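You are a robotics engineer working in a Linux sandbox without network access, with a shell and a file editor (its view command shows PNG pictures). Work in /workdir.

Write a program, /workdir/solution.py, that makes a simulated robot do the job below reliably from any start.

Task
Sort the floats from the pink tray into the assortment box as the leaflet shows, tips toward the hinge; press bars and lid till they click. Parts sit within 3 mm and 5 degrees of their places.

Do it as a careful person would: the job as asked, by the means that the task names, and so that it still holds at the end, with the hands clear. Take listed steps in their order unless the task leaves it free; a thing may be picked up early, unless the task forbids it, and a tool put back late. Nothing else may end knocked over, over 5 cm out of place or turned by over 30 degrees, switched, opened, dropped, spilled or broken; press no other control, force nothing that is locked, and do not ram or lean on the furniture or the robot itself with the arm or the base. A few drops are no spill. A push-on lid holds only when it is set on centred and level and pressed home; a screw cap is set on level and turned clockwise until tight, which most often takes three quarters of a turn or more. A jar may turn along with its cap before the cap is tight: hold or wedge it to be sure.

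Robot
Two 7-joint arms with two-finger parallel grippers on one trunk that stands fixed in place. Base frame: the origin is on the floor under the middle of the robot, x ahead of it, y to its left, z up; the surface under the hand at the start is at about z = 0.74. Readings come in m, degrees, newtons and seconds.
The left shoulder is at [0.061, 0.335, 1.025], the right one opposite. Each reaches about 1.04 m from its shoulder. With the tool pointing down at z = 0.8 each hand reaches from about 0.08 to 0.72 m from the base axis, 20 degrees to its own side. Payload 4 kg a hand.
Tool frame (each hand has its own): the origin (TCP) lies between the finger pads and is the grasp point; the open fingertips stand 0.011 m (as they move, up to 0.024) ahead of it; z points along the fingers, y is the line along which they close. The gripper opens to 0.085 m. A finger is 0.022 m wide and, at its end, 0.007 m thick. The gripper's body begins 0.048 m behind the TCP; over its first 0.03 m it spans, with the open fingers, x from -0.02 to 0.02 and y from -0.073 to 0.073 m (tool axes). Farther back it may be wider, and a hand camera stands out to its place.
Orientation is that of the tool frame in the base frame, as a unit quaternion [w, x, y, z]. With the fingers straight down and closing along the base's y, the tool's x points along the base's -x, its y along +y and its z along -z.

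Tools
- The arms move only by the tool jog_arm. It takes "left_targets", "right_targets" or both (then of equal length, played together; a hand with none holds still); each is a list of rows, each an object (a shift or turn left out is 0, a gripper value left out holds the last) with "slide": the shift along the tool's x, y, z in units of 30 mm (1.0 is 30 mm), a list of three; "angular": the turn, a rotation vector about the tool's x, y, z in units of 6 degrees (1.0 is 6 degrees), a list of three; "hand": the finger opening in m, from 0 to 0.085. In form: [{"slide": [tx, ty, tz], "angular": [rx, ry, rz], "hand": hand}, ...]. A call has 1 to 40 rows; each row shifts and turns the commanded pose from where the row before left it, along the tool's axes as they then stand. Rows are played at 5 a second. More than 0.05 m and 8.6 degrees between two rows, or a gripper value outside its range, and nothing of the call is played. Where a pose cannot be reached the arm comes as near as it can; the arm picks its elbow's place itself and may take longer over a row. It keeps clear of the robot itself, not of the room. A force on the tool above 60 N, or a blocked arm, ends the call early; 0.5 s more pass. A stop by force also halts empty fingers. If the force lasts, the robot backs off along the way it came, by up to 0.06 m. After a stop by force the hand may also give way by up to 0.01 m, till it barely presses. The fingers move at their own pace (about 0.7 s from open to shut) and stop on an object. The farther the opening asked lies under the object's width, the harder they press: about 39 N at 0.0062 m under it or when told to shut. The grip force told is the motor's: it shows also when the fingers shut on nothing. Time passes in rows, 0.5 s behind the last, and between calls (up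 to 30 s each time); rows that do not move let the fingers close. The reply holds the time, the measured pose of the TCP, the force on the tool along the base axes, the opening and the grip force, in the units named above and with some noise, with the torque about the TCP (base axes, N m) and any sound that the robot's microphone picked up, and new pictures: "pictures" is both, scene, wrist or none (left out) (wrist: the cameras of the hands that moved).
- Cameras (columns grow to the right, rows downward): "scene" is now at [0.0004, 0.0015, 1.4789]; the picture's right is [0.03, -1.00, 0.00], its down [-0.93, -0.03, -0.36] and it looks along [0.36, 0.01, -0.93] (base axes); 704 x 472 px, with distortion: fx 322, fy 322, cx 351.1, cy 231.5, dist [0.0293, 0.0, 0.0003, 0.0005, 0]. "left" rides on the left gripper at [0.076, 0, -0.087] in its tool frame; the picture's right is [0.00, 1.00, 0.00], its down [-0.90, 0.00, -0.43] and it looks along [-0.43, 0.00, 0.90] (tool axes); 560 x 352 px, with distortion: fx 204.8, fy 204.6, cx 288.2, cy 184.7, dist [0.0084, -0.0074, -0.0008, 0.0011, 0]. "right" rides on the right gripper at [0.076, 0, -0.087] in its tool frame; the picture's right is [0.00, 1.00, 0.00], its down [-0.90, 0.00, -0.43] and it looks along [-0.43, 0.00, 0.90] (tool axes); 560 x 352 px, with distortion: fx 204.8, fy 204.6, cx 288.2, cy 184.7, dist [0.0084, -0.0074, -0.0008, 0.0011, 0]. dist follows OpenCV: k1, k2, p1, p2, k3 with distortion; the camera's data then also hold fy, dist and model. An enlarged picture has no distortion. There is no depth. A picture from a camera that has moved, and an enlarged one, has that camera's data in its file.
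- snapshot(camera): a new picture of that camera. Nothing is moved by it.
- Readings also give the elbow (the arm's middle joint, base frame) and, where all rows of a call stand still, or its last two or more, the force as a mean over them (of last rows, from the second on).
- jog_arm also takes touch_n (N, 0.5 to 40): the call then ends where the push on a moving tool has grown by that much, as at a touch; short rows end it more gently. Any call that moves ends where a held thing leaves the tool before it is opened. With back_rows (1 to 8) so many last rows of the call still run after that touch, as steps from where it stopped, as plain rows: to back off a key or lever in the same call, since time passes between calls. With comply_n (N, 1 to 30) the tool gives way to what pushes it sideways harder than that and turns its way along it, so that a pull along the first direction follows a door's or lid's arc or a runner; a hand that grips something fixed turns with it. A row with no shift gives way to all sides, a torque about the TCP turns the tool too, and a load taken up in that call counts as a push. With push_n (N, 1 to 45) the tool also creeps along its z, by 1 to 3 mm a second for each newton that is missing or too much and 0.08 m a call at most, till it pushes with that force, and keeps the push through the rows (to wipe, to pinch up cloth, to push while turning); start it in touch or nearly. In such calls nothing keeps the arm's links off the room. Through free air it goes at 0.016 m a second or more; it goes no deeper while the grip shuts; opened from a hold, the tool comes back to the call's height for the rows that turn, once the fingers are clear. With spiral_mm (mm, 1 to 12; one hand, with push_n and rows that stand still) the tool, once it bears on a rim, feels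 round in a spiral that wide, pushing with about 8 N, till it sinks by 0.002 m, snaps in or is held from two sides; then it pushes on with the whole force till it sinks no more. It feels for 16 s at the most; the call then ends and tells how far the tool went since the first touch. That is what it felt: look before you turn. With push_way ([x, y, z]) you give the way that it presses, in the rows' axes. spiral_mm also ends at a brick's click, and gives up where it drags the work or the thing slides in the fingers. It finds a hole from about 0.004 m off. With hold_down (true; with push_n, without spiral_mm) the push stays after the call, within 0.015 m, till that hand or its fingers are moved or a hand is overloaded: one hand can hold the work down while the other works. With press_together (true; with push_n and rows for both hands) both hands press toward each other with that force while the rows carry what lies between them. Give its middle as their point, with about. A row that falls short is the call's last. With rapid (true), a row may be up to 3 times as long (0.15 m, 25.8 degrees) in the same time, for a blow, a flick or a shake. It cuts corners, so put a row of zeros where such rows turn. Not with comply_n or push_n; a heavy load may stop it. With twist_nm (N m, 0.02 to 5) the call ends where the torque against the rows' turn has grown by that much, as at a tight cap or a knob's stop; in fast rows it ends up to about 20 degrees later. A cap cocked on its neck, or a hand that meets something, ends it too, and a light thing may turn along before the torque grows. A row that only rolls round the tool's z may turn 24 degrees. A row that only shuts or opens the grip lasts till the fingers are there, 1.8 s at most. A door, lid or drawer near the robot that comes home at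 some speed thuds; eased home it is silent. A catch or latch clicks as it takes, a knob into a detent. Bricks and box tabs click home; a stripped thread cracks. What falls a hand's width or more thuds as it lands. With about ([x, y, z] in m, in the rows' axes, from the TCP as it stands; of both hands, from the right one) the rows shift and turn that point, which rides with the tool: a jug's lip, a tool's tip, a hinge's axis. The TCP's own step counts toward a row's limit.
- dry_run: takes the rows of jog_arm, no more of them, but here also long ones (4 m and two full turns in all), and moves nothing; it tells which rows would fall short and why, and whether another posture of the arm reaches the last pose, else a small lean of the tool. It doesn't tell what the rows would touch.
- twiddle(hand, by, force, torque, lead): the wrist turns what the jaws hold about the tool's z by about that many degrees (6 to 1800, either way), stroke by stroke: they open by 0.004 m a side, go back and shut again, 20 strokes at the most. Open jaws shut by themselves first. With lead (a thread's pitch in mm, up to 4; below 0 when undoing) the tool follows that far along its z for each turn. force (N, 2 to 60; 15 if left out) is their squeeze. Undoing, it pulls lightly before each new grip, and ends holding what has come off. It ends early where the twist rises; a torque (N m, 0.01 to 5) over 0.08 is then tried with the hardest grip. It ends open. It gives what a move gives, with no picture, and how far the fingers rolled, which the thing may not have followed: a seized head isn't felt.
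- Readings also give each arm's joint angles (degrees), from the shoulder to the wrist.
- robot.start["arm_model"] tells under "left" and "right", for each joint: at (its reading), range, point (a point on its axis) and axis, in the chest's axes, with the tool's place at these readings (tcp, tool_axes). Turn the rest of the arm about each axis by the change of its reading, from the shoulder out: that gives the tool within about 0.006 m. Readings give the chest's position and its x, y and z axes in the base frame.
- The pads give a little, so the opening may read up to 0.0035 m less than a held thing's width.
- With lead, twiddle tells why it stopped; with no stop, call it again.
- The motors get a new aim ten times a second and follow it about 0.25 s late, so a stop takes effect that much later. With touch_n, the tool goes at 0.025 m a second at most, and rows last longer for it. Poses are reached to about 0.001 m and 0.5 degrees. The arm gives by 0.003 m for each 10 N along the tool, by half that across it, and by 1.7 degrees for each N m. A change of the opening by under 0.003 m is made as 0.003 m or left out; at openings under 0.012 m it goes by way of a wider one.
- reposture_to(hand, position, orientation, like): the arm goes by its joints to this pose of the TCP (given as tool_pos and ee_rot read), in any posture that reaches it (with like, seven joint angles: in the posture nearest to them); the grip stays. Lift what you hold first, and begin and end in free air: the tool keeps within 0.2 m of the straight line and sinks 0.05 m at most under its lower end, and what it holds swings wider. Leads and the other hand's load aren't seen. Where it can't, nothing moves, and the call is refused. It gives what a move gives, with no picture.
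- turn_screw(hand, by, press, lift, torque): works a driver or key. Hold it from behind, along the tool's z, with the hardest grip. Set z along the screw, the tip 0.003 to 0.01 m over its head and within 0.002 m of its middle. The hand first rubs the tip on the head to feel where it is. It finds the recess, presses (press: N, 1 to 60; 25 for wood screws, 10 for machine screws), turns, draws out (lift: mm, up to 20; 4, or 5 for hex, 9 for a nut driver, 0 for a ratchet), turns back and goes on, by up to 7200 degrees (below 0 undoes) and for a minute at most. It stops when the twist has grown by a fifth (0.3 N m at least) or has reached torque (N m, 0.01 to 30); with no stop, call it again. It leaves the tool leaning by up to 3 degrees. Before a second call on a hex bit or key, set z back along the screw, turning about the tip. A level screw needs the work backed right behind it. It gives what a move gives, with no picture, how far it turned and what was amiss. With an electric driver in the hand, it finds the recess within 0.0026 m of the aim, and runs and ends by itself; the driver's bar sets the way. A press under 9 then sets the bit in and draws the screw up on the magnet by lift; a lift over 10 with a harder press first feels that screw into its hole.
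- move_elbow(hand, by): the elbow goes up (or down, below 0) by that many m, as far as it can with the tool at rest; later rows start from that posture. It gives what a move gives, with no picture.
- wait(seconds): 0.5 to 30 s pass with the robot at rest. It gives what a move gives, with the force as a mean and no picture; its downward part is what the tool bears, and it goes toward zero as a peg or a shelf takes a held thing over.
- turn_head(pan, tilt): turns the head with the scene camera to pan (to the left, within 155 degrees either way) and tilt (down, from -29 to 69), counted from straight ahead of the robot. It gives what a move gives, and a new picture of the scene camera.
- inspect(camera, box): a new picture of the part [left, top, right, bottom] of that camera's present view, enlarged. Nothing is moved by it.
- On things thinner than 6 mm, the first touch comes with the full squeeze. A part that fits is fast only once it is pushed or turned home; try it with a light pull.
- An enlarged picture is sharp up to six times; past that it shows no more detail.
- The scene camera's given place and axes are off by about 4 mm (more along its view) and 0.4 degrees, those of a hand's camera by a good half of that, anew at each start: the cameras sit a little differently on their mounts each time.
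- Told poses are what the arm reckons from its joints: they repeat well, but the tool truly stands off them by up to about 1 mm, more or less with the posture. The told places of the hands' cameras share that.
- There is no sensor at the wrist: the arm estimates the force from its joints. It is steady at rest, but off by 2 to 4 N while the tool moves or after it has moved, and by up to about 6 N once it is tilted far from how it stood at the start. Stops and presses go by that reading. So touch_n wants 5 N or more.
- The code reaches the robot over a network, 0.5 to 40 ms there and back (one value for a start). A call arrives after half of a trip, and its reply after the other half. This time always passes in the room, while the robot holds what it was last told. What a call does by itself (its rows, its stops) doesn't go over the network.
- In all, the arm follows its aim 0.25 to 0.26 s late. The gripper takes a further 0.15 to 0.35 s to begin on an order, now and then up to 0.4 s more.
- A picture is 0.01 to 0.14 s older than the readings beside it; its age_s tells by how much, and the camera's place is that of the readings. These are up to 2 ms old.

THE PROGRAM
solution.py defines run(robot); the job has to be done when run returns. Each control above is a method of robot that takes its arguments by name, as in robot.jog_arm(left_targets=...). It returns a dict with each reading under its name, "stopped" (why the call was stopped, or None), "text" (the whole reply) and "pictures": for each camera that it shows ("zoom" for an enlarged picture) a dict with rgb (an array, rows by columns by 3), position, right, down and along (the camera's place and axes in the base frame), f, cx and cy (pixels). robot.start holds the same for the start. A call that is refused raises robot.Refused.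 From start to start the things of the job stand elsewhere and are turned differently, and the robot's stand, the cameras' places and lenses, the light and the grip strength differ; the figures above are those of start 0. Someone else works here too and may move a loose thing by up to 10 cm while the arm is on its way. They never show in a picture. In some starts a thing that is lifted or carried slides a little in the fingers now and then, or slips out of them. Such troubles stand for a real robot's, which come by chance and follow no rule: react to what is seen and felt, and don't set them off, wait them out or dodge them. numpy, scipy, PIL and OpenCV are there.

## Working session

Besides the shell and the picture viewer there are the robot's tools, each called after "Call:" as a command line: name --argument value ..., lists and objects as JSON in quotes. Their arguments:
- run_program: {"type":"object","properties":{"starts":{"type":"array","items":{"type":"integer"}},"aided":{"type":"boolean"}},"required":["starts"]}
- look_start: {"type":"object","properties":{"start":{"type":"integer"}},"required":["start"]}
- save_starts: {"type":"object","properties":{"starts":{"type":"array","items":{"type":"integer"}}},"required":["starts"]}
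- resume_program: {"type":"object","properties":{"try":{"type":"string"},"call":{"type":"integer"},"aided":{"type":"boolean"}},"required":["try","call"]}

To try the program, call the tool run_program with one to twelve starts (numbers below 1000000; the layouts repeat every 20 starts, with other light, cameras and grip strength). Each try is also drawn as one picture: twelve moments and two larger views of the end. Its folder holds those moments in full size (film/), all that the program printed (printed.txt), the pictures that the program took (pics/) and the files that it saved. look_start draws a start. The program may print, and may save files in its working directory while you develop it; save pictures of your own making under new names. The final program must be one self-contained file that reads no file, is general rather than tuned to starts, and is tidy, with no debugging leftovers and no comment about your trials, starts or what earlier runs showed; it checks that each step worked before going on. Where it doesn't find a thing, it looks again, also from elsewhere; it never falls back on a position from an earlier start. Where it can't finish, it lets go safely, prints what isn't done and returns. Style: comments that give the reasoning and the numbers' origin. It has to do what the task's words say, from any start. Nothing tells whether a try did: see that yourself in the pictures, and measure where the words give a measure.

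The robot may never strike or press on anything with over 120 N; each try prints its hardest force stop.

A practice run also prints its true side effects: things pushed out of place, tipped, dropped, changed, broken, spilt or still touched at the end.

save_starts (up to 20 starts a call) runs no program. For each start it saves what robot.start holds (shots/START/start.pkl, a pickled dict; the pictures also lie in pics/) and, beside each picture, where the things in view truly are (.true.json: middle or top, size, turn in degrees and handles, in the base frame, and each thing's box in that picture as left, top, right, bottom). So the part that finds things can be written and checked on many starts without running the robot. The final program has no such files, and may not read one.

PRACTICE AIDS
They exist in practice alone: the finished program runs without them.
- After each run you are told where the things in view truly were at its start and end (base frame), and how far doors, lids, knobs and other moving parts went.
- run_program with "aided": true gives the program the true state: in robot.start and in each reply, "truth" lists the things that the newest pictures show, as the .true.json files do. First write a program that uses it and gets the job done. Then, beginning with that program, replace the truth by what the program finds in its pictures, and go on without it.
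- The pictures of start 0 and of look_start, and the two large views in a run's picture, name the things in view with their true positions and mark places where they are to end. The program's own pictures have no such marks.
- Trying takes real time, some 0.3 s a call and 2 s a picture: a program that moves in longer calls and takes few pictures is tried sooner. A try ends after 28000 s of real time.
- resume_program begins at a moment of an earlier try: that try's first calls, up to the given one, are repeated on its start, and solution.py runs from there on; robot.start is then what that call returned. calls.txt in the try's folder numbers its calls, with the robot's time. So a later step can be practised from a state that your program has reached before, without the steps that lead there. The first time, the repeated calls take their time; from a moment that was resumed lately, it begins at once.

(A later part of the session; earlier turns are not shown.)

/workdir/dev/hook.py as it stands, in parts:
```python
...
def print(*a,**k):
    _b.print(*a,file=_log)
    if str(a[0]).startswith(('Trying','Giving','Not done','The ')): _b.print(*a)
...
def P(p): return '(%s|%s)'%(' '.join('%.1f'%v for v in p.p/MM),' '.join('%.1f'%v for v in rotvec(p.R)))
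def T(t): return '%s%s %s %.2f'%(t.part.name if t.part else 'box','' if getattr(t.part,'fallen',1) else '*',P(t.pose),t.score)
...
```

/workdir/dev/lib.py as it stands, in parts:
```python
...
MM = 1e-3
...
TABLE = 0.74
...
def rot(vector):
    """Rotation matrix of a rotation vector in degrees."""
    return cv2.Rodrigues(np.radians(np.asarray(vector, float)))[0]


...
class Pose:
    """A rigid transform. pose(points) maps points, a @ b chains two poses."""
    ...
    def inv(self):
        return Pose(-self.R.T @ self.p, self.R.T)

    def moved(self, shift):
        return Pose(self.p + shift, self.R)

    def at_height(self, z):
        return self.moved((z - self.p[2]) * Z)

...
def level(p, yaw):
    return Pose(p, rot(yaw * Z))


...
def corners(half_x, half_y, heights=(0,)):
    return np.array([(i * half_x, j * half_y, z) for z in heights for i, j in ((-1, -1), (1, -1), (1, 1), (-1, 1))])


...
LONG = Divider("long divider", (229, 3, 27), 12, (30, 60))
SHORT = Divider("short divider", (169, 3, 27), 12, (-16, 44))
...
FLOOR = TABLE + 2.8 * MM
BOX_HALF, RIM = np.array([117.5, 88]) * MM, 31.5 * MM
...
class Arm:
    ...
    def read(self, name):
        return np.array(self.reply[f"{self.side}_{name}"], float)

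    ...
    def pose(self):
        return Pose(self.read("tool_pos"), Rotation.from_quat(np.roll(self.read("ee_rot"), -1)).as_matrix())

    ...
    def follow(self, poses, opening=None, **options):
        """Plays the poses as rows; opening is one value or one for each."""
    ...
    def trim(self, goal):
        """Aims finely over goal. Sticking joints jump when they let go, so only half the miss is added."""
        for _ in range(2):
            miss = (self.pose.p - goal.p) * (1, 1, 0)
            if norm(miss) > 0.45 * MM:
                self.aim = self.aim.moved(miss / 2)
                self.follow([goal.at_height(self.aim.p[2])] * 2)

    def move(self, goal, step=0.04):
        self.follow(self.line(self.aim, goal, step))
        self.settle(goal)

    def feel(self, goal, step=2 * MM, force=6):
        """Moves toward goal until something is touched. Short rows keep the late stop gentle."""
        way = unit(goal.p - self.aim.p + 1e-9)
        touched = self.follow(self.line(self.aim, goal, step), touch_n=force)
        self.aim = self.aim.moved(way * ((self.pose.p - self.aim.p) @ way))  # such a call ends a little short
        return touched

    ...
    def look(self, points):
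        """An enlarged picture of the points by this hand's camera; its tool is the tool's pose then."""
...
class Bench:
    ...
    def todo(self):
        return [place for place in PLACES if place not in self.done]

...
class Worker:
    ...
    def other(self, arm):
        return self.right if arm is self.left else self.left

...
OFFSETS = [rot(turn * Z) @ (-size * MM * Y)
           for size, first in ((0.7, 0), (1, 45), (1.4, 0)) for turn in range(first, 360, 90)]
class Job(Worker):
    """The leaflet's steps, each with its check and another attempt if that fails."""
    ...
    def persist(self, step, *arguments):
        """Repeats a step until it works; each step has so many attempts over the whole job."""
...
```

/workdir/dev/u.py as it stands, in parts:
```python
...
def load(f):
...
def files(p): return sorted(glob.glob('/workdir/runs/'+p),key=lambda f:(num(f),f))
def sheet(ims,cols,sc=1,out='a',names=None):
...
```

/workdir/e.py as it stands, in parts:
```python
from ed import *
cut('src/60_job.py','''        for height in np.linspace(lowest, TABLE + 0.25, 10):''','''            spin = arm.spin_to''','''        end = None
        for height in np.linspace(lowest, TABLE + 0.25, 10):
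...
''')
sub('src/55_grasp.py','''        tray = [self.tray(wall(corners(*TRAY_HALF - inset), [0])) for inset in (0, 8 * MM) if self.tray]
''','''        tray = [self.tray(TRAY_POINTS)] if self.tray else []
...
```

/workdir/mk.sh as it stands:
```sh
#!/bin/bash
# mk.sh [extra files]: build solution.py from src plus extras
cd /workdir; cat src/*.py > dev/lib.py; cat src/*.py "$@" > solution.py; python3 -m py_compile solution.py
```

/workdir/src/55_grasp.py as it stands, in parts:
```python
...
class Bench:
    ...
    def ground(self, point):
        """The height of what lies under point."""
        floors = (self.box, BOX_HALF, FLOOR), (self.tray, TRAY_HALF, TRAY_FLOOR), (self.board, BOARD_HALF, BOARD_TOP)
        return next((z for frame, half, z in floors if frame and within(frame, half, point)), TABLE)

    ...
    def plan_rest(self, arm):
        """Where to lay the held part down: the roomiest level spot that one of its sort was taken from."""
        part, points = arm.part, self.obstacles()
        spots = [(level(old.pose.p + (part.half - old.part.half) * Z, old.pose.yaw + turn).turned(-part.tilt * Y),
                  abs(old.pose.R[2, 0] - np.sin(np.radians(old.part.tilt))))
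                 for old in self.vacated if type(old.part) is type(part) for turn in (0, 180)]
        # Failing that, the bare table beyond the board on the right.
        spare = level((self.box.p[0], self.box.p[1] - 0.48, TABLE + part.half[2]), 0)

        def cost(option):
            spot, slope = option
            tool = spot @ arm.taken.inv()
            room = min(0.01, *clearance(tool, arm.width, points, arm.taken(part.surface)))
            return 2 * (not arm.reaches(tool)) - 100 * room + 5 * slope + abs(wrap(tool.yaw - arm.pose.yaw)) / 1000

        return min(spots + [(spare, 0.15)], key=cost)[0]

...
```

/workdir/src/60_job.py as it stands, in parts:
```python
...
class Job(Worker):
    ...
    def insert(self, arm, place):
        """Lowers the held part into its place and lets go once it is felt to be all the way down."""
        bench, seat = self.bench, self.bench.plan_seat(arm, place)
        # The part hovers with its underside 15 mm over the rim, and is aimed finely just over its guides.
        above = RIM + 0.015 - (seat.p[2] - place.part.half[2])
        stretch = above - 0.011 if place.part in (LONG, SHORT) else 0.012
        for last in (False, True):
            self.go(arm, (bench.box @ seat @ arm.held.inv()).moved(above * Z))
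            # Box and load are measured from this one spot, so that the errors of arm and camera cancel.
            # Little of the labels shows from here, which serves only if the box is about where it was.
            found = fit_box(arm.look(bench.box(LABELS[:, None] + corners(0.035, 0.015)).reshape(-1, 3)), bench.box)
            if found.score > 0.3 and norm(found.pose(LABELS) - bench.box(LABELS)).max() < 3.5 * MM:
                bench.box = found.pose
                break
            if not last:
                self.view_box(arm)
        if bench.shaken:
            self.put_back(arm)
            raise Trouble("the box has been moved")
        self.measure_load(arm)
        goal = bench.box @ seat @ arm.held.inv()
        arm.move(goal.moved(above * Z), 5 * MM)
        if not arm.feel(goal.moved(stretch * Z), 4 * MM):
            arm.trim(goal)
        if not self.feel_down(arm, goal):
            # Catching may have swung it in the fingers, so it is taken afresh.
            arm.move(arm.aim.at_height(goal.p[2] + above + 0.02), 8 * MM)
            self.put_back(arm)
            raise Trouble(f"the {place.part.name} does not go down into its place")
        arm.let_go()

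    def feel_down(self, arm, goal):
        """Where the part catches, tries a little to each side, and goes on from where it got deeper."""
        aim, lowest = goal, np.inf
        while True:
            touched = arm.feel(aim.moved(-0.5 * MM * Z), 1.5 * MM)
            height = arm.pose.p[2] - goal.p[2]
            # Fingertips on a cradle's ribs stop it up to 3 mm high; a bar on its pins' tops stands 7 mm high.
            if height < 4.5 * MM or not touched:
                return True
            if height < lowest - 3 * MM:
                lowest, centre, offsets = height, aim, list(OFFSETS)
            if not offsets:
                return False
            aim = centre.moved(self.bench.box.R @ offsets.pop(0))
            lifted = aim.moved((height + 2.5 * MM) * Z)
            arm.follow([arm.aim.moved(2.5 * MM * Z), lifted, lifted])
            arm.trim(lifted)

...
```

View /workdir/pics/a.png

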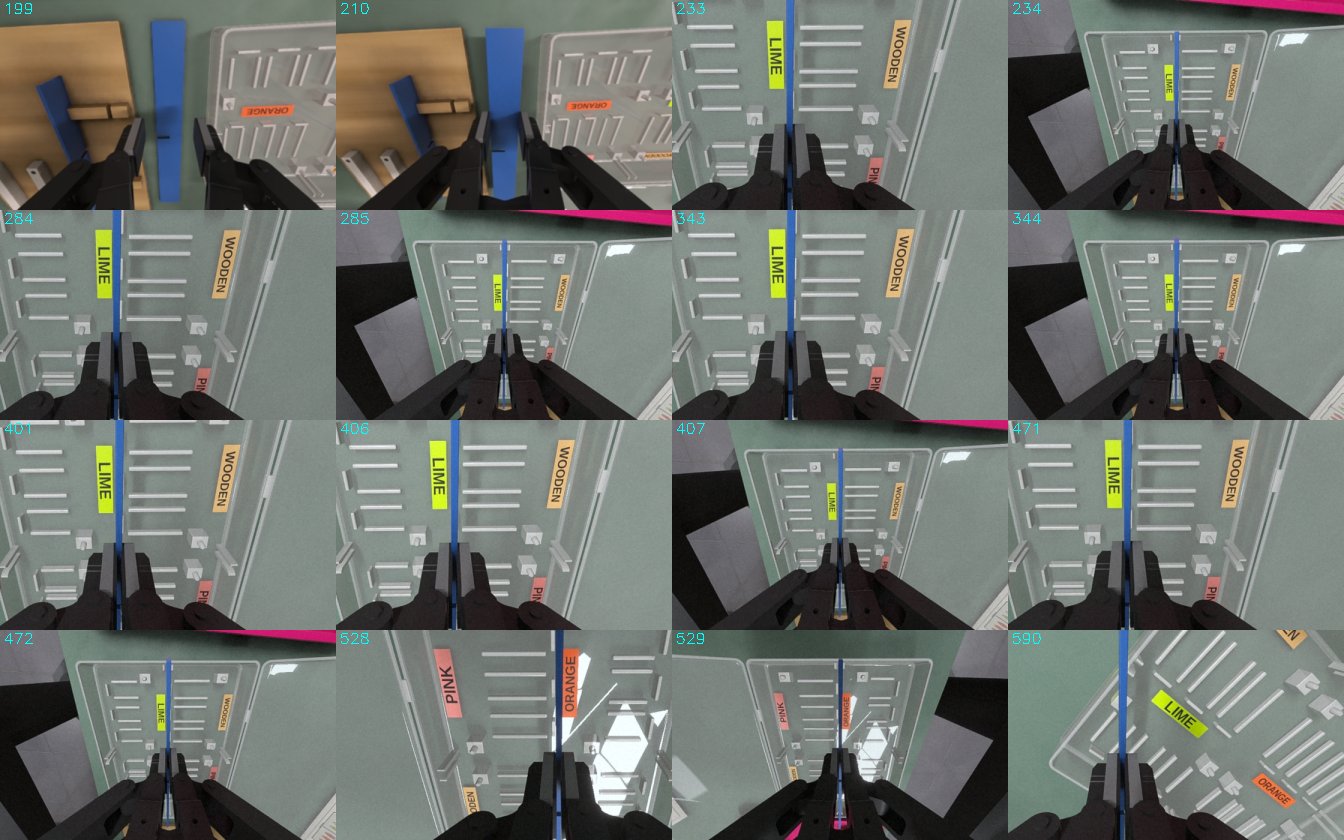

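```bash
cd /workdir && cat > dev/catch.py <<'EOF'


def _tr(tag):
    t=_truth[0] or []
    b=[q for q in t if 'box' in q['name']]; d=[q for q in t if 'divider' in q['name']]
    if b:
        B=level((*b[0]['centre'][:2],FLOOR),b[0]['yaw'])
        print('  TRUE',tag,'box',np.array(b[0]['centre'])/MM,b[0]['yaw'],[(q['name'],P(B.inv()@level(q['centre'],q['yaw']))) for q in d])
def _fd(self, arm, goal):
    aim, lowest = goal, np.inf; k=0
    while True:
        touched = arm.feel(aim.moved(-0.5 * MM * Z), 1.5 * MM)
        height = arm.pose.p[2] - goal.p[2]
        print('  FD h %.1f off'%(height/MM),self.bench.box.R.T@(arm.pose.p-goal.p)/MM,'T',arm.read('ft_torque')*100)
        if k in (0,3,8) or height < lowest - 3 * MM:
            part=arm.part; end=max((arm.pose@arm.held)(np.array([part.half*X,-part.half*X])),key=lambda p:(p-arm.pose.p)@arm.pose.R[:,0])
            arm.look(end+corners(.02,.02,(-.02,.02))); _tr('hand')
            o=self.other(arm)
            r=self.robot.snapshot(camera='scene'); _tr('scene')
            if k==0: print(r['truth'])
        k+=1
        if height < 4.5 * MM or not touched:
            return True
        if height < lowest - 3 * MM:
            lowest, centre, offsets = height, aim, list(OFFSETS)
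        if not offsets:
            raise SystemExit
        aim = centre.moved(self.bench.box.R @ offsets.pop(0))
        lifted = aim.moved((height + 2.5 * MM) * Z)
        arm.follow([arm.aim.moved(2.5 * MM * Z), lifted, lifted])
        arm.trim(lifted)
Job.feel_down=_fd
def run(robot):
    self=Job(robot)
    try:
        for arm in self.arms:
            self.persist(self.calibrate, arm)
        self.persist(self.find_box)
        self.persist(self.view_box, self.left)
        while len(self.bench.done) < 2:
            self.persist(self.install, self.bench.todo[0])
    except SystemExit: print('The catch stays')
EOF
./mk.sh dev/hook.py dev/catch.py
```

```text
(no output)
```

Call:
run_program --starts '[249,252,256]' --aided true

```text
start 249: the program ran to its end; ended at 114 s after 88 calls; force stops 0; side effects: set long is still touched; picture: runs/054_start249/film.png
truly, at the start (base frame, m): assortment box middle [0.477, 0.037, 0.757], turned -87.0 degrees; big wooden float middle [0.614, 0.231, 0.751], turned -8.0 degrees; big wooden float middle [0.616, 0.341, 0.751], turned 12.0 degrees; big wooden float middle [0.441, 0.234, 0.751], turned -170.0 degrees; big pink float middle [0.614, 0.286, 0.75], turned 169.0 degrees; big pink float middle [0.617, 0.396, 0.75], turned -8.0 degrees; big pink float middle [0.443, 0.289, 0.75], turned 6.0 degrees; big lime float middle [0.531, 0.397, 0.751], turned 176.0 degrees; big lime float middle [0.444, 0.344, 0.751], turned 177.0 degrees; big lime float middle [0.444, 0.399, 0.751], turned -17.0 degrees; big orange float middle [0.528, 0.342, 0.753], turned -4.0 degrees; big orange float middle [0.526, 0.233, 0.753], turned -14.0 degrees; big orange float middle [0.527, 0.287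, 0.753], turned 13.0 degrees; long divider middle [0.521, -0.14, 0.761], turned 0.0 degrees; short divider middle [0.521, -0.18, 0.761], turned 0.0 degrees; keeper bar middle [0.493, -0.371, 0.746], turned 108.0 degrees
truly, at the end (base frame, m): assortment box middle [0.477, 0.036, 0.757], turned -86.0 degrees; big wooden float middle [0.614, 0.231, 0.751], turned -8.0 degrees; big wooden float middle [0.616, 0.341, 0.751], turned 12.0 degrees; big wooden float middle [0.441, 0.234, 0.751], turned -170.0 degrees; big pink float middle [0.614, 0.286, 0.75], turned 169.0 degrees; big pink float middle [0.617, 0.396, 0.75], turned -8.0 degrees; big pink float middle [0.443, 0.289, 0.75], turned 6.0 degrees; big lime float middle [0.531, 0.397, 0.751], turned 176.0 degrees; big lime float middle [0.444, 0.344, 0.751], turned 177.0 degrees; big lime float middle [0.444, 0.399, 0.751], turned -17.0 degrees; big orange float middle [0.528, 0.342, 0.753], turned -4.0 degrees; big orange float middle [0.526, 0.233, 0.753], turned -14.0 degrees; big orange float middle [0.527, 0.287, 0.753], turned 13.0 degrees; long divider middle [0.477, 0.035, 0.772], turned 94.0 degrees; short divider middle [0.521, -0.18, 0.761], turned 0.0 degrees; keeper bar middle [0.493, -0.371, 0.746], turned 108.0 degrees
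The catch stays

start 252: the program ran to its end; ended at 202 s after 152 calls; force stops 0; side effects: set long is still touched; set short is still touched; picture: runs/054_start252/film.png
truly, at the start (base frame, m): assortment box middle [0.453, -0.001, 0.757], turned -88.0 degrees; big wooden float middle [0.573, 0.183, 0.751], turned -7.0 degrees; big wooden float middle [0.573, 0.293, 0.751], turned 13.0 degrees; big wooden float middle [0.4, 0.183, 0.751], turned -169.0 degrees; big pink float middle [0.573, 0.238, 0.75], turned 170.0 degrees; big pink float middle [0.573, 0.348, 0.75], turned -7.0 degrees; big pink float middle [0.401, 0.238, 0.75], turned 7.0 degrees; big lime float middle [0.488, 0.348, 0.751], turned 177.0 degrees; big lime float middle [0.402, 0.293, 0.751], turned 178.0 degrees; big lime float middle [0.4, 0.348, 0.751], turned -16.0 degrees; big orange float middle [0.485, 0.293, 0.753], turned -3.0 degrees; big orange float middle [0.485, 0.183, 0.753], turned -13.0 degrees; big orange float middle [0.485, 0.237, 0.753], turned 14.0 degrees; long divider middle [0.472, -0.195, 0.761], turned 0.0 degrees; short divider middle [0.472, -0.235, 0.761], turned 0.0 degrees; keeper bar middle [0.459, -0.415, 0.746], turned -163.0 degrees
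truly, at the end (base frame, m): assortment box middle [0.455, -0.001, 0.757], turned -88.0 degrees; big wooden float middle [0.573, 0.183, 0.751], turned -7.0 degrees; big wooden float middle [0.573, 0.293, 0.751], turned 13.0 degrees; big wooden float middle [0.4, 0.183, 0.751], turned -169.0 degrees; big pink float middle [0.573, 0.238, 0.75], turned 170.0 degrees; big pink float middle [0.573, 0.348, 0.75], turned -7.0 degrees; big pink float middle [0.401, 0.238, 0.75], turned 7.0 degrees; big lime float middle [0.488, 0.348, 0.751], turned 177.0 degrees; big lime float middle [0.402, 0.293, 0.751], turned 178.0 degrees; big lime float middle [0.4, 0.348, 0.751], turned -16.0 degrees; big orange float middle [0.485, 0.293, 0.753], turned -3.0 degrees; big orange float middle [0.485, 0.183, 0.753], turned -13.0 degrees; big orange float middle [0.485, 0.237, 0.753], turned 14.0 degrees; long divider middle [0.456, 0.0, 0.756], turned 92.0 degrees; short divider middle [0.449, 0.0, 0.773], turned 2.0 degrees; keeper bar middle [0.459, -0.415, 0.746], turned -163.0 degrees
The catch stays

start 256: the program ran to its end; ended at 117 s after 68 calls; force stops 0; side effects: none; picture: runs/054_start256/film.png
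truly, at the start (base frame, m): assortment box middle [0.43, 0.029, 0.757], turned -83.0 degrees; big wooden float middle [0.573, 0.232, 0.751], turned -7.0 degrees; big wooden float middle [0.573, 0.343, 0.751], turned 13.0 degrees; big wooden float middle [0.401, 0.232, 0.751], turned -169.0 degrees; big pink float middle [0.573, 0.288, 0.75], turned 170.0 degrees; big pink float middle [0.573, 0.397, 0.75], turned -7.0 degrees; big pink float middle [0.401, 0.288, 0.75], turned 7.0 degrees; big lime float middle [0.488, 0.397, 0.751], turned 177.0 degrees; big lime float middle [0.402, 0.342, 0.751], turned 178.0 degrees; big lime float middle [0.4, 0.398, 0.751], turned -16.0 degrees; big orange float middle [0.501, 0.339, 0.753], turned -106.0 degrees; big orange float middle [0.485, 0.233, 0.753], turned -13.0 degrees; big orange float middle [0.485, 0.287, 0.753], turned 14.0 degrees; long divider middle [0.472, -0.145, 0.761], turned 0.0 degrees; short divider middle [0.472, -0.185, 0.761], turned 0.0 degrees; keeper bar middle [0.449, -0.35, 0.746], turned -169.0 degrees
truly, at the end (base frame, m): assortment box middle [0.431, 0.028, 0.757], turned -83.0 degrees; big wooden float middle [0.573, 0.232, 0.751], turned -7.0 degrees; big wooden float middle [0.573, 0.343, 0.751], turned 13.0 degrees; big wooden float middle [0.401, 0.232, 0.751], turned -169.0 degrees; big pink float middle [0.573, 0.288, 0.75], turned 170.0 degrees; big pink float middle [0.573, 0.397, 0.75], turned -7.0 degrees; big pink float middle [0.401, 0.288, 0.75], turned 7.0 degrees; big lime float middle [0.488, 0.397, 0.751], turned 177.0 degrees; big lime float middle [0.402, 0.342, 0.751], turned 178.0 degrees; big lime float middle [0.4, 0.398, 0.751], turned -16.0 degrees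; big orange float middle [0.501, 0.339, 0.753], turned -106.0 degrees; big orange float middle [0.485, 0.233, 0.753], turned -13.0 degrees; big orange float middle [0.485, 0.287, 0.753], turned 14.0 degrees; long divider middle [0.431, 0.029, 0.756], turned 97.0 degrees; short divider middle [0.431, 0.029, 0.756], turned 7.0 degrees; keeper bar middle [0.449, -0.35, 0.746], turned -169.0 degrees
```

```bash
cd /workdir && grep -n "" runs/054_start249/log.txt | sed -n '/== install/,$p' | grep -v "^[0-9]*:\[{" | cut -c1-210 | awk '!/jog#/ || /touch_n/ || n++<14' | head -120
```

```text
42:== install 0 long divider #14 real 23
43:   jog#15 l 16  t28 [ 400.1  550.4 1060.6] y-120 w85.1 g0 F [-1.  -0.2 -2.6] j [-39  13  -7 151]  
44:   jog#16 r 14  t31 [ 522.4 -141.   889.8] y90 w85.1 g0 F [-0.2 -2.   2.6] j [17 34 -6 64]  
45:  view v008_peer
46:   seen + long divider (521.2 -140.5 761.3|0.1 -0.0 -179.6) 0.98 err [ 0.2 -0.5  0.3] 0
47:   seen + short divider (521.5 -180.7 760.5|-0.0 -0.0 -179.7) 1.00 err [ 0.5 -0.7 -0.5] 0
48:   seen - keeper bar* (582.6 -250.8 740.8|21.7 3.1 166.7) 0.65 err [ 89.6 120.2  -5.2] 60
49:   seen + keeper bar* (587.4 -241.5 752.0|-2.4 -4.7 3.9) 0.65 err [ 94.4 129.5   6. ] 76
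50:  grasp ('(30.0 0.0 25.5|180.0 0.0 0.0)', 15, True, 0.0)
51:   jog#18 r 15  t35 [ 490.8 -141.4  822.2] y-180 w15.2 g0 F [-2.1  0.3  1.8] j [  5  41 -28 134]  
52:  view v009_pick
53:  fit pick long divider (521.4 -140.2 761.8|-0.1 -0.0 -179.6) 0.96 d (-0.1 -0.3 0.5|0.0 -0.1 -0.0) err [ 0.4 -0.2  0.8] 0
54:  fit pick long divider (521.4 -140.1 761.8|-0.1 -0.0 -179.4) 0.98 d (-0.0 -0.2 0.0|-0.0 0.0 0.2) err [ 0.4 -0.1  0.8] 1
55:   jog#20 r 12 {'touch_n': 6} t38 [ 490.9 -140.9  786.8] y-180 w15.2 g0 F [-0.6 -2.2  2. ] j [  6  44 -26 132]  
56:   jog#21 r 1  t40 [ 490.8 -141.   786.7] y-180 w2.9 g26 F [ 0.  -2.8  2.4] j [  6  44 -26 132]  
57:   jog#22 r 1  t40 [ 490.8 -141.   786.7] y-180 w2.9 g26 F [-0.2 -2.8  2.4] j [  6  44 -26 132]  
58:   jog#23 r 5  t42 [ 490.8 -141.2  822.4] y-180 w2.9 g26 F [-0.7 -0.4  2.5] j [  5  41 -28 134]  
59: - insert  0 long divider #23 real 38
60:   jog#24 r 1  t42 [ 490.7 -141.4  847.6] y-180 w2.9 g26 F [ 0.7 -2.3  1.7] j [  4  38 -29 135]  
61:   jog#25 r 38  t51 [478.6   5.3 827.7] y-87 w2.9 g26 F [-0.1  0.8  2.1] j [ 61  48  40 -98]  
62:  view v010_insert
63:  fit_box box (476.8 35.7 742.8|0.0 0.0 -86.6) 2.32 err [ -0.2  -1.3 -14.2] 0
64:  view v011_measure_load
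65:  load (-30.1 0.1 24.9|-180.0 0.1 0.1) change (0.5 -0.1 0.0|0.0 0.1 0.0)
66:   jog#28 r 1  t51 [478.7   5.  827.7] y-87 w2.9 g26 F [-0.5  0.9  2.7] j [ 61  48  40 -98]  
67:   jog#29 r 3 {'touch_n': 6} t52 [478.9   5.4 817. ] y-87 w2.9 g26 F [-0.8 -0.9  2.8] j [ 60  49  39 -98]  
68:   jog#30 r 25 {'touch_n': 6} t55 [478.5   5.4 807.8] y-87 w2.9 g26 F [ 0.8 -0.4  2.4] j [ 60  49  39 -98] stopped in row 9 (right hand): touch 
69:  FD h 26.7 off [ 0.2 -0.2 26.7] T [-15.  29. -11.]
70:  view v012__fd
71:  TRUE hand box [477.  36. 757.] -87.0 [('long divider', '(1.0 -0.1 38.2|0.0 0.0 180.0)'), ('short divider', '(218.0 32.6 18.2|0.0 0.0 87.0)')]
72:  TRUE scene box [477.  36. 757.] -87.0 [('long divider', '(1.0 -0.1 38.2|0.0 0.0 180.0)'), ('short divider', '(218.0 32.6 18.2|0.0 0.0 87.0)')]
74:   jog#33 r 3  t56 [477.7   5.7 810.8] y-87 w2.9 g25 F [2.1 0.7 0.4] j [ 60  49  39 -98]  
75:   jog#34 r 20 {'touch_n': 6} t57 [477.8   5.5 807.4] y-87 w2.9 g26 F [-0.1 -0.1  3.1] j [ 60  49  39 -98] stopped in row 4 (right hand): touch 
76:  FD h 26.3 off [ 0.1 -0.9 26.3] T [-48.  11. -14.]
77:   jog#35 r 3  t58 [479.2   4.6 809.8] y-87 w2.9 g26 F [-1.6 -0.4  1.5] j [ 60  49  39 -98]  
78:   jog#36 r 2  t59 [479.2   4.8 809.8] y-87 w2.9 g25 F [-1.7 -0.5  1.3] j [ 60  49  39 -98]  
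79:   jog#37 r 2  t60 [479.2   4.8 809.8] y-87 w2.9 g26 F [-1.8 -0.5  1.2] j [ 60  49  39 -98]  
80:   jog#38 r 20 {'touch_n': 6} t62 [478.7   5.3 806.8] y-87 w2.9 g25 F [-1.3 -0.6  4.6] j [ 60  50  39 -98] stopped in row 5 (right hand): touch 
81:  FD h 25.7 off [ 0.3 -0.  25.7] T [-28. -17. -17.]
82:   jog#39 r 3  t63 [479.    5.3 808.7] y-87 w2.9 g26 F [-0.7 -1.9  1.5] j [ 60  49  39 -98]  
85:   jog#42 r 20 {'touch_n': 6} t66 [479.8   6.3 806.7] y-87 w2.9 g25 F [0.  0.6 1.9] j [ 60  50  39 -98] stopped in row 5 (right hand): touch 
86:  FD h 25.6 off [-0.6  1.1 25.6] T [-48.  -1. -14.]
87:  view v013__fd
88:  TRUE hand box [477.  36. 757.] -87.0 [('long divider', '(1.1 0.9 36.2|-0.0 -0.0 -179.0)'), ('short divider', '(218.0 32.6 18.2|0.0 0.0 87.0)')]
89:  TRUE scene box [477.  36. 757.] -87.0 [('long divider', '(1.1 0.9 36.2|-0.0 -0.0 -179.0)'), ('short divider', '(218.0 32.6 18.2|0.0 0.0 87.0)')]
91:   jog#46 r 20 {'touch_n': 6} t68 [478.6   6.2 806.4] y-87 w2.9 g26 F [-0.7  1.4  4.2] j [ 60  50  39 -98] stopped in row 4 (right hand): touch 
92:  FD h 25.3 off [-0.6 -0.1 25.3] T [-41.  -6. -24.]
94:   jog#48 r 19 {'touch_n': 6} t72 [478.1   5.1 801.3] y-87 w2.9 g26 F [ 1.2 -0.8  2.2] j [ 60  50  39 -98] stopped in row 10 (right hand): touch 
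95:  FD h 20.2 off [ 0.5 -0.6 20.2] T [-34.  21. -21.]
96:  view v014__fd
97:  TRUE hand box [477.  36. 757.] -86.0 [('long divider', '(2.0 -0.1 29.2|0.0 0.0 179.0)'), ('short divider', '(218.5 28.8 18.2|0.0 0.0 86.0)')]
98:  TRUE scene box [477.  36. 757.] -86.0 [('long divider', '(2.0 -0.1 29.2|0.0 0.0 179.0)'), ('short divider', '(218.5 28.8 18.2|0.0 0.0 86.0)')]
102:   jog#54 r 16 {'touch_n': 6} t76 [477.5   4.3 801. ] y-87 w2.9 g25 F [ 2.  -1.6  1.7] j [ 60  50  39 -98] stopped in row 5 (right hand): touch 
103:  FD h 19.9 off [ 1.2 -1.3 19.9] T [-12.  17.  -6.]
105:   jog#56 r 16 {'touch_n': 6} t79 [478.4   4.4 801.4] y-87 w2.9 g26 F [-0.2  0.5  4.2] j [ 60  50  38 -97] stopped in row 4 (right hand): touch 
106:  FD h 20.3 off [ 1.2 -0.4 20.3] T [-49. -20.  -3.]
110:   jog#60 r 16 {'touch_n': 6} t83 [478.7   5.1 801.3] y-87 w2.9 g26 F [-0.8 -0.6  3.6] j [ 60  50  38 -98] stopped in row 4 (right hand): touch 
111:  FD h 20.2 off [ 0.5 -0.  20.2] T [-28. -11.   4.]
112:  view v015__fd
113:  TRUE hand box [477.  36. 757.] -86.0 [('long divider', '(2.0 -0.1 29.2|-0.0 -0.0 -180.0)'), ('short divider', '(218.5 28.8 18.2|0.0 0.0 86.0)')]
114:  TRUE scene box [477.  36. 757.] -86.0 [('long divider', '(2.0 -0.1 29.2|-0.0 -0.0 -180.0)'), ('short divider', '(218.5 28.8 18.2|0.0 0.0 86.0)')]
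118:   jog#66 r 16 {'touch_n': 6} t88 [477.8   5.4 801. ] y-87 w2.9 g26 F [-0.9 -0.1  2.5] j [ 60  50  38 -98] stopped in row 4 (right hand): touch 
119:  FD h 19.9 off [ 0.2 -0.9 19.9] T [-39. -13.   1.]
121:   jog#68 r 16 {'touch_n': 6} t90 [477.8   4.5 801.1] y-87 w2.9 g26 F [-1.2  0.5  2.5] j [ 60  50  38 -97] stopped in row 4 (right hand): touch 
122:  FD h 20.0 off [ 1.1 -1.  20. ] T [-35. -12. -11.]
124:   jog#70 r 16 {'touch_n': 6} t93 [478.4   4.4 801.1] y-87 w2.9 g25 F [-0.3 -0.7  3. ] j [ 60  50  38 -98] stopped in row 5 (right hand): touch 
125:  FD h 20.0 off [ 1.2 -0.4 20. ] T [-14.   0. -11.]
129:   jog#74 r 16 {'touch_n': 6} t97 [479.3   5.7 800.9] y-87 w2.9 g26 F [-0.9 -0.5  4.3] j [ 60  50  38 -98] stopped in row 4 (right hand): touch 
130:  FD h 19.8 off [-0.   0.6 19.8] T [-11. -21.   0.]
132:   jog#76 r 16 {'touch_n': 6} t100 [477.4   5.6 800.9] y-87 w2.9 g26 F [-0.8 -0.3  3.2] j [ 60  50  38 -98] stopped in row 6 (right hand): touch 
133:  FD h 19.8 off [-0.1 -1.3 19.8] T [-20.  -9. -22.]
135:   jog#78 r 16 {'touch_n': 6} t102 [476.3   4.7 800.7] y-87 w2.9 g26 F [ 0.2 -1.3  3.4] j [ 60  49  38 -98] stopped in row 4 (right hand): touch 
136:  FD h 19.6 off [ 0.8 -2.5 19.6] T [-13.  -6.  -9.]
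140:   jog#82 r 16 {'touch_n': 6} t107 [478.2   3.2 801. ] y-87 w2.9 g26 F [0.8 0.3 4.2] j [ 60  49  38 -97] stopped in row 5 (right hand): touch 
141:  FD h 19.9 off [ 2.4 -0.7 19.9] T [-45.   1. -10.]
143:   jog#84 r 16 {'touch_n': 6} t109 [479.7   5.  800.9] y-87 w2.9 g26 F [ 0.6 -1.4  3. ] j [ 60  50  38 -98] stopped in row 5 (right hand): touch 
144:  FD h 19.8 off [ 0.7  1.  19.8] T [4. 6. 5.]
148:   jog#88 r 16 {'touch_n': 6} t114 [478.5   6.3 800.7] y-87 w2.9 g26 F [-0.4  0.   2.5] j [ 60  50  38 -98] stopped in row 5 (right hand): touch 
149:  FD h 19.6 off [-0.7 -0.2 19.6] T [-21.  -6. -16.]
150:The catch stays
```

```bash
cd /workdir && grep -n "" runs/054_start252/log.txt | sed -n '/== install/,$p' | grep -v "^[0-9]*:\[{" | cut -c1-230 | grep -v "jog#\|view v\|seen\|TRUE hand" | head -90; grep -m1 "^\[{" runs/054_start252/log.txt | cut -c1-700
```

```text
45:== install 0 long divider #16 real 25
55:  grasp ('(30.0 0.0 25.5|180.0 0.0 0.0)', 15, True, 0.0)
58:  fit pick long divider (472.2 -195.1 761.6|-0.2 -0.0 -180.0) 0.97 d (-0.4 -0.1 0.3|0.0 -0.2 -0.0) err [ 0.2 -0.1  0.6] 0
59:  fit pick long divider (472.3 -195.1 761.6|-0.2 -0.0 -179.9) 1.00 d (-0.0 0.0 0.0|-0.0 -0.0 0.0) err [ 0.3 -0.1  0.6] 0
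64: - insert  0 long divider #25 real 41
68:  fit_box box (453.0 -1.9 742.8|0.0 0.0 -88.0) 1.57 err [ -0.   -0.9 -14.2] 0
70:  load (-30.7 -0.1 25.6|180.0 -0.3 -0.2) change (0.2 0.1 -0.0|-0.0 0.0 0.2)
76:  FD h 8.1 off [0.2 0.6 8.1] T [ -5. -10.  10.]
79:  TRUE scene box [453.  -1. 757.] -88.0 [('long divider', '(1.0 1.0 22.2|0.0 0.0 180.0)'), ('short divider', '(234.5 10.8 18.2|0.0 0.0 88.0)')]
85:  FD h 9.2 off [ 0.  -0.7  9.2] T [ 20. -17.  12.]
90:  FD h 0.3 off [ 0.5 -0.2  0.3] T [ 20. -46.  11.]
93:  TRUE scene box [452.  -2. 757.] -88.0 [('long divider', '(0.0 1.0 14.2|0.0 0.0 180.0)'), ('short divider', '(233.6 11.9 18.2|0.0 0.0 88.0)')]
96:   elbow [43.6, 40.0, 10.6, 95.4, -9.6, 45.4, -116.9] [0.4542, -0.0335, 0.816] 78.2
102:  press False -0.6
103:== install 1 short divider #54 real 97
109:  grasp ('(-16.0 0.0 25.5|180.0 0.0 0.0)', 15, True, 0.0)
110:   elbow [-2.8, 27.8, -21.9, 103.8, 13.0, 50.7, 64.7] [0.473, -0.2352, 0.8912] 95.2
113:  fit pick short divider (472.0 -235.5 760.5|-0.3 -0.0 -180.0) 0.95 d (-0.3 0.2 -0.4|0.0 -0.2 -0.1) err [-0.  -0.5 -0.5] 0
114:  fit pick short divider (472.0 -235.5 760.5|-0.3 -0.0 -180.0) 1.00 d (-0.0 0.0 0.0|-0.0 0.0 -0.0) err [-0.  -0.5 -0.5] 0
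119: - insert  1 short divider #63 real 114
120:   elbow [0.7, 36.0, -16.8, 105.1, 14.4, 41.2, 155.0] [0.4882, -0.2349, 0.821] 106.8
124:  fit_box box (453.1 -2.2 742.8|0.0 0.0 -88.2) 4.00 err [  1.1  -0.2 -14.2] -0
126:  load (14.2 0.0 25.7|-180.0 0.2 -0.4) change (-1.8 -0.0 -0.0|0.0 0.1 0.1)
132:  FD h 25.6 off [-0.2  0.7 25.6] T [39. 15.  0.]
135:  TRUE scene box [452.  -2. 757.] -88.0 [('long divider', '(0.0 1.0 13.2|0.0 0.0 180.0)'), ('short divider', '(-1.0 0.0 41.2|0.0 0.0 90.0)')]
141:  FD h 25.5 off [-0.5 -0.2 25.5] T [30.  1.  7.]
146:  FD h 23.6 off [ 0.2 -0.  23.6] T [44. -6.  2.]
151:  FD h 24.8 off [-0.3  1.4 24.8] T [ 16. -12.   2.]
154:  TRUE scene box [452.  -2. 757.] -88.0 [('long divider', '(0.0 1.0 13.2|0.0 0.0 180.0)'), ('short divider', '(-1.0 0.0 41.2|0.0 0.0 90.0)')]
159:  FD h 24.8 off [-1.1  0.8 24.8] T [  2. -11.   1.]
164:  FD h 23.2 off [ 0.2 -0.6 23.2] T [30. 23.  4.]
169:  FD h 22.9 off [ 0.7  1.6 22.9] T [-2.  7.  7.]
174:  FD h 22.9 off [-1.4  0.4 22.9] T [ -1. -26.   6.]
179:  FD h 21.3 off [-1.1 -0.4 21.3] T [27.  1.  2.]
182:  TRUE scene box [455.  -1. 757.] -88.0 [('long divider', '(0.0 1.0 13.2|0.0 0.0 180.0)'), ('short divider', '(-0.1 -4.0 38.2|0.0 0.0 90.0)')]
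185:  FD h 11.8 off [-0.7 -1.2 11.8] T [ 22. -21.  -5.]
188:  TRUE scene box [455.  -1. 757.] -88.0 [('long divider', '(0.0 0.0 13.2|0.0 0.0 180.0)'), ('short divider', '(-0.2 -5.0 30.2|0.0 0.0 90.0)')]
191:  FD h 12.2 off [-0.6 -2.5 12.2] T [24. 30. -7.]
196:  FD h 11.9 off [-0.6 -0.8 11.9] T [ -1. -12.  -7.]
199:  FD h 12.0 off [-0.9 -0.5 12. ] T [29. -5. -7.]
204:  FD h 11.8 off [-1.8 -1.6 11.8] T [ 58. -15. -11.]
208:  FD h 11.9 off [ 0.1 -2.3 11.9] T [ 12. -23.   1.]
211:  FD h 11.9 off [-0.3 -0.2 11.9] T [ 16. -27.   2.]
216:  FD h 11.8 off [-1.7 -0.1 11.8] T [12.  1.  4.]
221:  FD h 11.9 off [-1.  -2.3 11.9] T [ -4. -27.   3.]
226:  FD h 12.0 off [-0.6 -3.  12. ] T [ 14. -31.  -1.]
229:  FD h 12.1 off [ 0.6 -0.8 12.1] T [  4. -25.  -1.]
234:  FD h 12.0 off [-0.7  0.6 12. ] T [ 10. -27.  -2.]
237:  FD h 11.7 off [-1.9 -1.8 11.7] T [3. 2. 1.]
238:The catch stays
[{'name': 'assortment box', 'centre': [0.453, -0.001, 0.757], 'size': [0.237, 0.178, 0.034], 'yaw': -88.0, 'tilt': 0, 'foot_top_z': [0.74, 0.774]}, {'name': 'big wooden float', 'centre': [0.573, 0.183, 0.751], 'size': [0.065, 0.015, 0.015], 'yaw': -7.0, 'tilt': 4, 'foot_top_z': [0.742, 0.761]}, {'name': 'big wooden float', 'centre': [0.573, 0.293, 0.751], 'size': [0.065, 0.015, 0.015], 'yaw': 13.0, 'tilt': 4, 'foot_top_z': [0.742, 0.761]}, {'name': 'big wooden float', 'centre': [0.4, 0.183, 0.751], 'size': [0.065, 0.015, 0.015], 'yaw': -169.0, 'tilt': 4, 'foot_top_z': [0.742, 0.761]}, {'name': 'big pink float', 'centre': [0.573, 0.238, 0.75], 'size': [0.064, 0.012, 0.012], 'yaw': 170.0, 'til
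```

```bash
cd /workdir/dev && python3 - <<'EOF'
from u import *
fs=files('054_start249/v*_fd.pkl')+files('054_start252/v*_fd.pkl')
print([f[14:] for f in fs])
sheet([load(f).rgb for f in fs],4,0.62,names=[f[23:31] for f in fs])
EOF
```

```text
['054_start249/v012__fd.pkl', '054_start249/v013__fd.pkl', '054_start249/v014__fd.pkl', '054_start249/v015__fd.pkl', '054_start252/v012__fd.pkl', '054_start252/v013__fd.pkl', '054_start252/v018__fd.pkl', '054_start252/v019__fd.pkl', '054_start252/v020__fd.pkl', '054_start252/v021__fd.pkl']
```

View /workdir/pics/a.png

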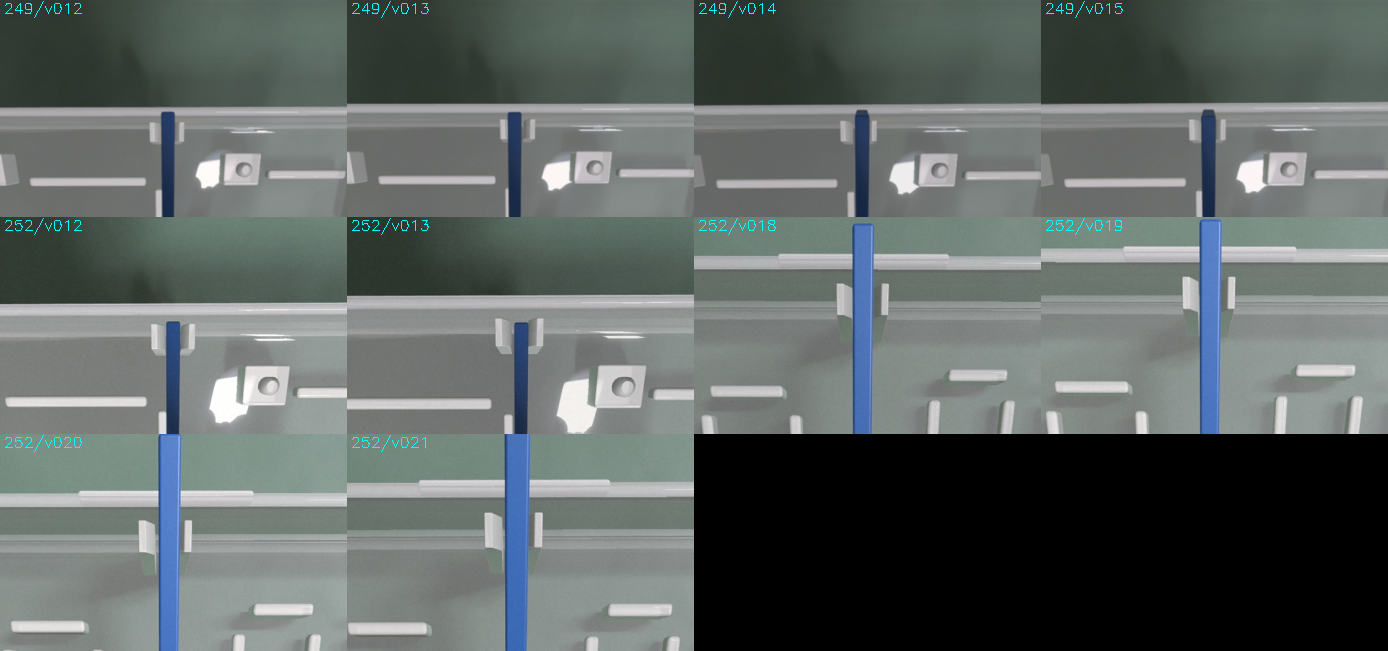

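```bash
cd /workdir && cp -r src old/src_053 && cat ed.py && python3 - <<'EOF'
def sub(f,a,b):
    s=open(f).read(); assert s.count(a)==1,(s.count(a),a); open(f,'w').write(s.replace(a,b))
f='src/60_job.py'
sub(f,'''        above = RIM + 0.015 - (seat.p[2] - place.part.half[2])
        stretch = above - 0.011 if place.part in (LONG, SHORT) else 0.012
''','''        above = RIM + 0.015 - (seat.p[2] - place.part.half[2])
''')
sub(f,'''        if not arm.feel(goal.moved(stretch * Z), 4 * MM):
            arm.trim(goal)
''','''        if place.part in (LONG, SHORT):
            goal = self.dip_in(arm, goal)
        elif not arm.feel(goal.moved(0.012 * Z), 4 * MM):
            arm.trim(goal)
''')
sub(f,'''    def feel_down(self, arm, goal):
''','''    def dip_in(self, arm, goal):
        """Brings a divider under the rim end by end, as it has only 1 mm of play between the walls.

        The first end goes in 3 mm short of its wall and then nudges the light box along by about 2 mm,
        which leaves all the play to the other end. Returns the goal, moved along with the box.
        """
        side = np.sign(arm.held.inv().p[0])  # the end nearer to the fingers, whose height is better known
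        corner = goal @ arm.held @ Pose(arm.part.half * (side, 0, -1))
        for along, over, tilt in ((-3, 5, 4), (-3, -5, 4), (1.5, -5, 4), (2, -5, 2), (2.5, -5, 0), (2, -5, 0)):
            stage = Pose((side * along * MM, 0, RIM + over * MM), rot(side * tilt * Y))
            arm.move(corner @ stage @ corner.inv() @ goal, 2.5 * MM)
        shift = side * 2 * MM * corner.R[:, 0]
        self.bench.box, goal = self.bench.box.moved(shift), goal.moved(shift)
        arm.trim(goal)
        return goal

    def feel_down(self, arm, goal):
''')
f='src/55_grasp.py'
sub(f,'''        # Failing that, the bare table beyond the board on the right.
        spare = level((self.box.p[0], self.box.p[1] - 0.48, TABLE + part.half[2]), 0)
''','''        # Failing that, the bare table beyond the board on the right, or for the left arm the tray. While the
        # dividers go in, the tray is still full and unmoved, so then it is the bare table beyond the tray.
        spares = [self.box.p - 0.48 * Y] + ([self.tray(0.21 * isinstance(part, Divider) * Y)] if self.tray else [])
        spots += [(Pose(point).at_height(self.ground(point) + part.half[2]), 0.15) for point in spares]
''')
sub(f,"min(spots + [(spare, 0.15)], key=cost)[0]","min(spots, key=cost)[0]")
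EOF
cat > dev/diverr.py <<'EOF'


_rng=[None]
_ml=Job.measure_load
def _m(self,arm):
    _ml(self,arm)
    if arm.part in (LONG,SHORT):
        e=_rng[0].choice([-1.7,0,1.7]); arm.held=arm.held.moved(e*MM*X); _b.print('err',arm.part.name[:5],e,end=': ')
Job.measure_load=_m
_fd=Job.feel_down
def _f2(self,arm,goal):
    hs=[]; fe=arm.feel
    def g(*a,**k):
        r=fe(*a,**k); hs.append(round((arm.pose.p[2]-goal.p[2])/MM)); return r
    arm.feel=g
    try: return _fd(self,arm,goal)
    finally: del arm.feel; _b.print(hs)
Job.feel_down=_f2
def run(robot):
    self=Job(robot); _rng[0]=np.random.default_rng(int(robot.start['pictures']['scene']['rgb'].sum()))
    for arm in self.arms:
        self.persist(self.calibrate, arm)
    self.persist(self.find_box)
    while len(self.bench.done) < 2:
        self.persist(self.install, self.bench.todo[0])
EOF
./mk.sh dev/hook.py dev/diverr.py
```

```text
def sub(p,*pairs):
    p='/workdir/'+p; s=open(p).read()
    for a,b in zip(pairs[::2],pairs[1::2]):
        assert s.count(a)==1,(s.count(a),a)
        s=s.replace(a,b)
    open(p,'w').write(s)
def cut(p,a,b,new):
    p='/workdir/'+p; s=open(p).read(); assert s.count(a)==1,(s.count(a),a); i=s.index(a); j=s.index(b,i+1) if b else len(s)
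    open(p,'w').write(s[:i]+new+s[j:])
```

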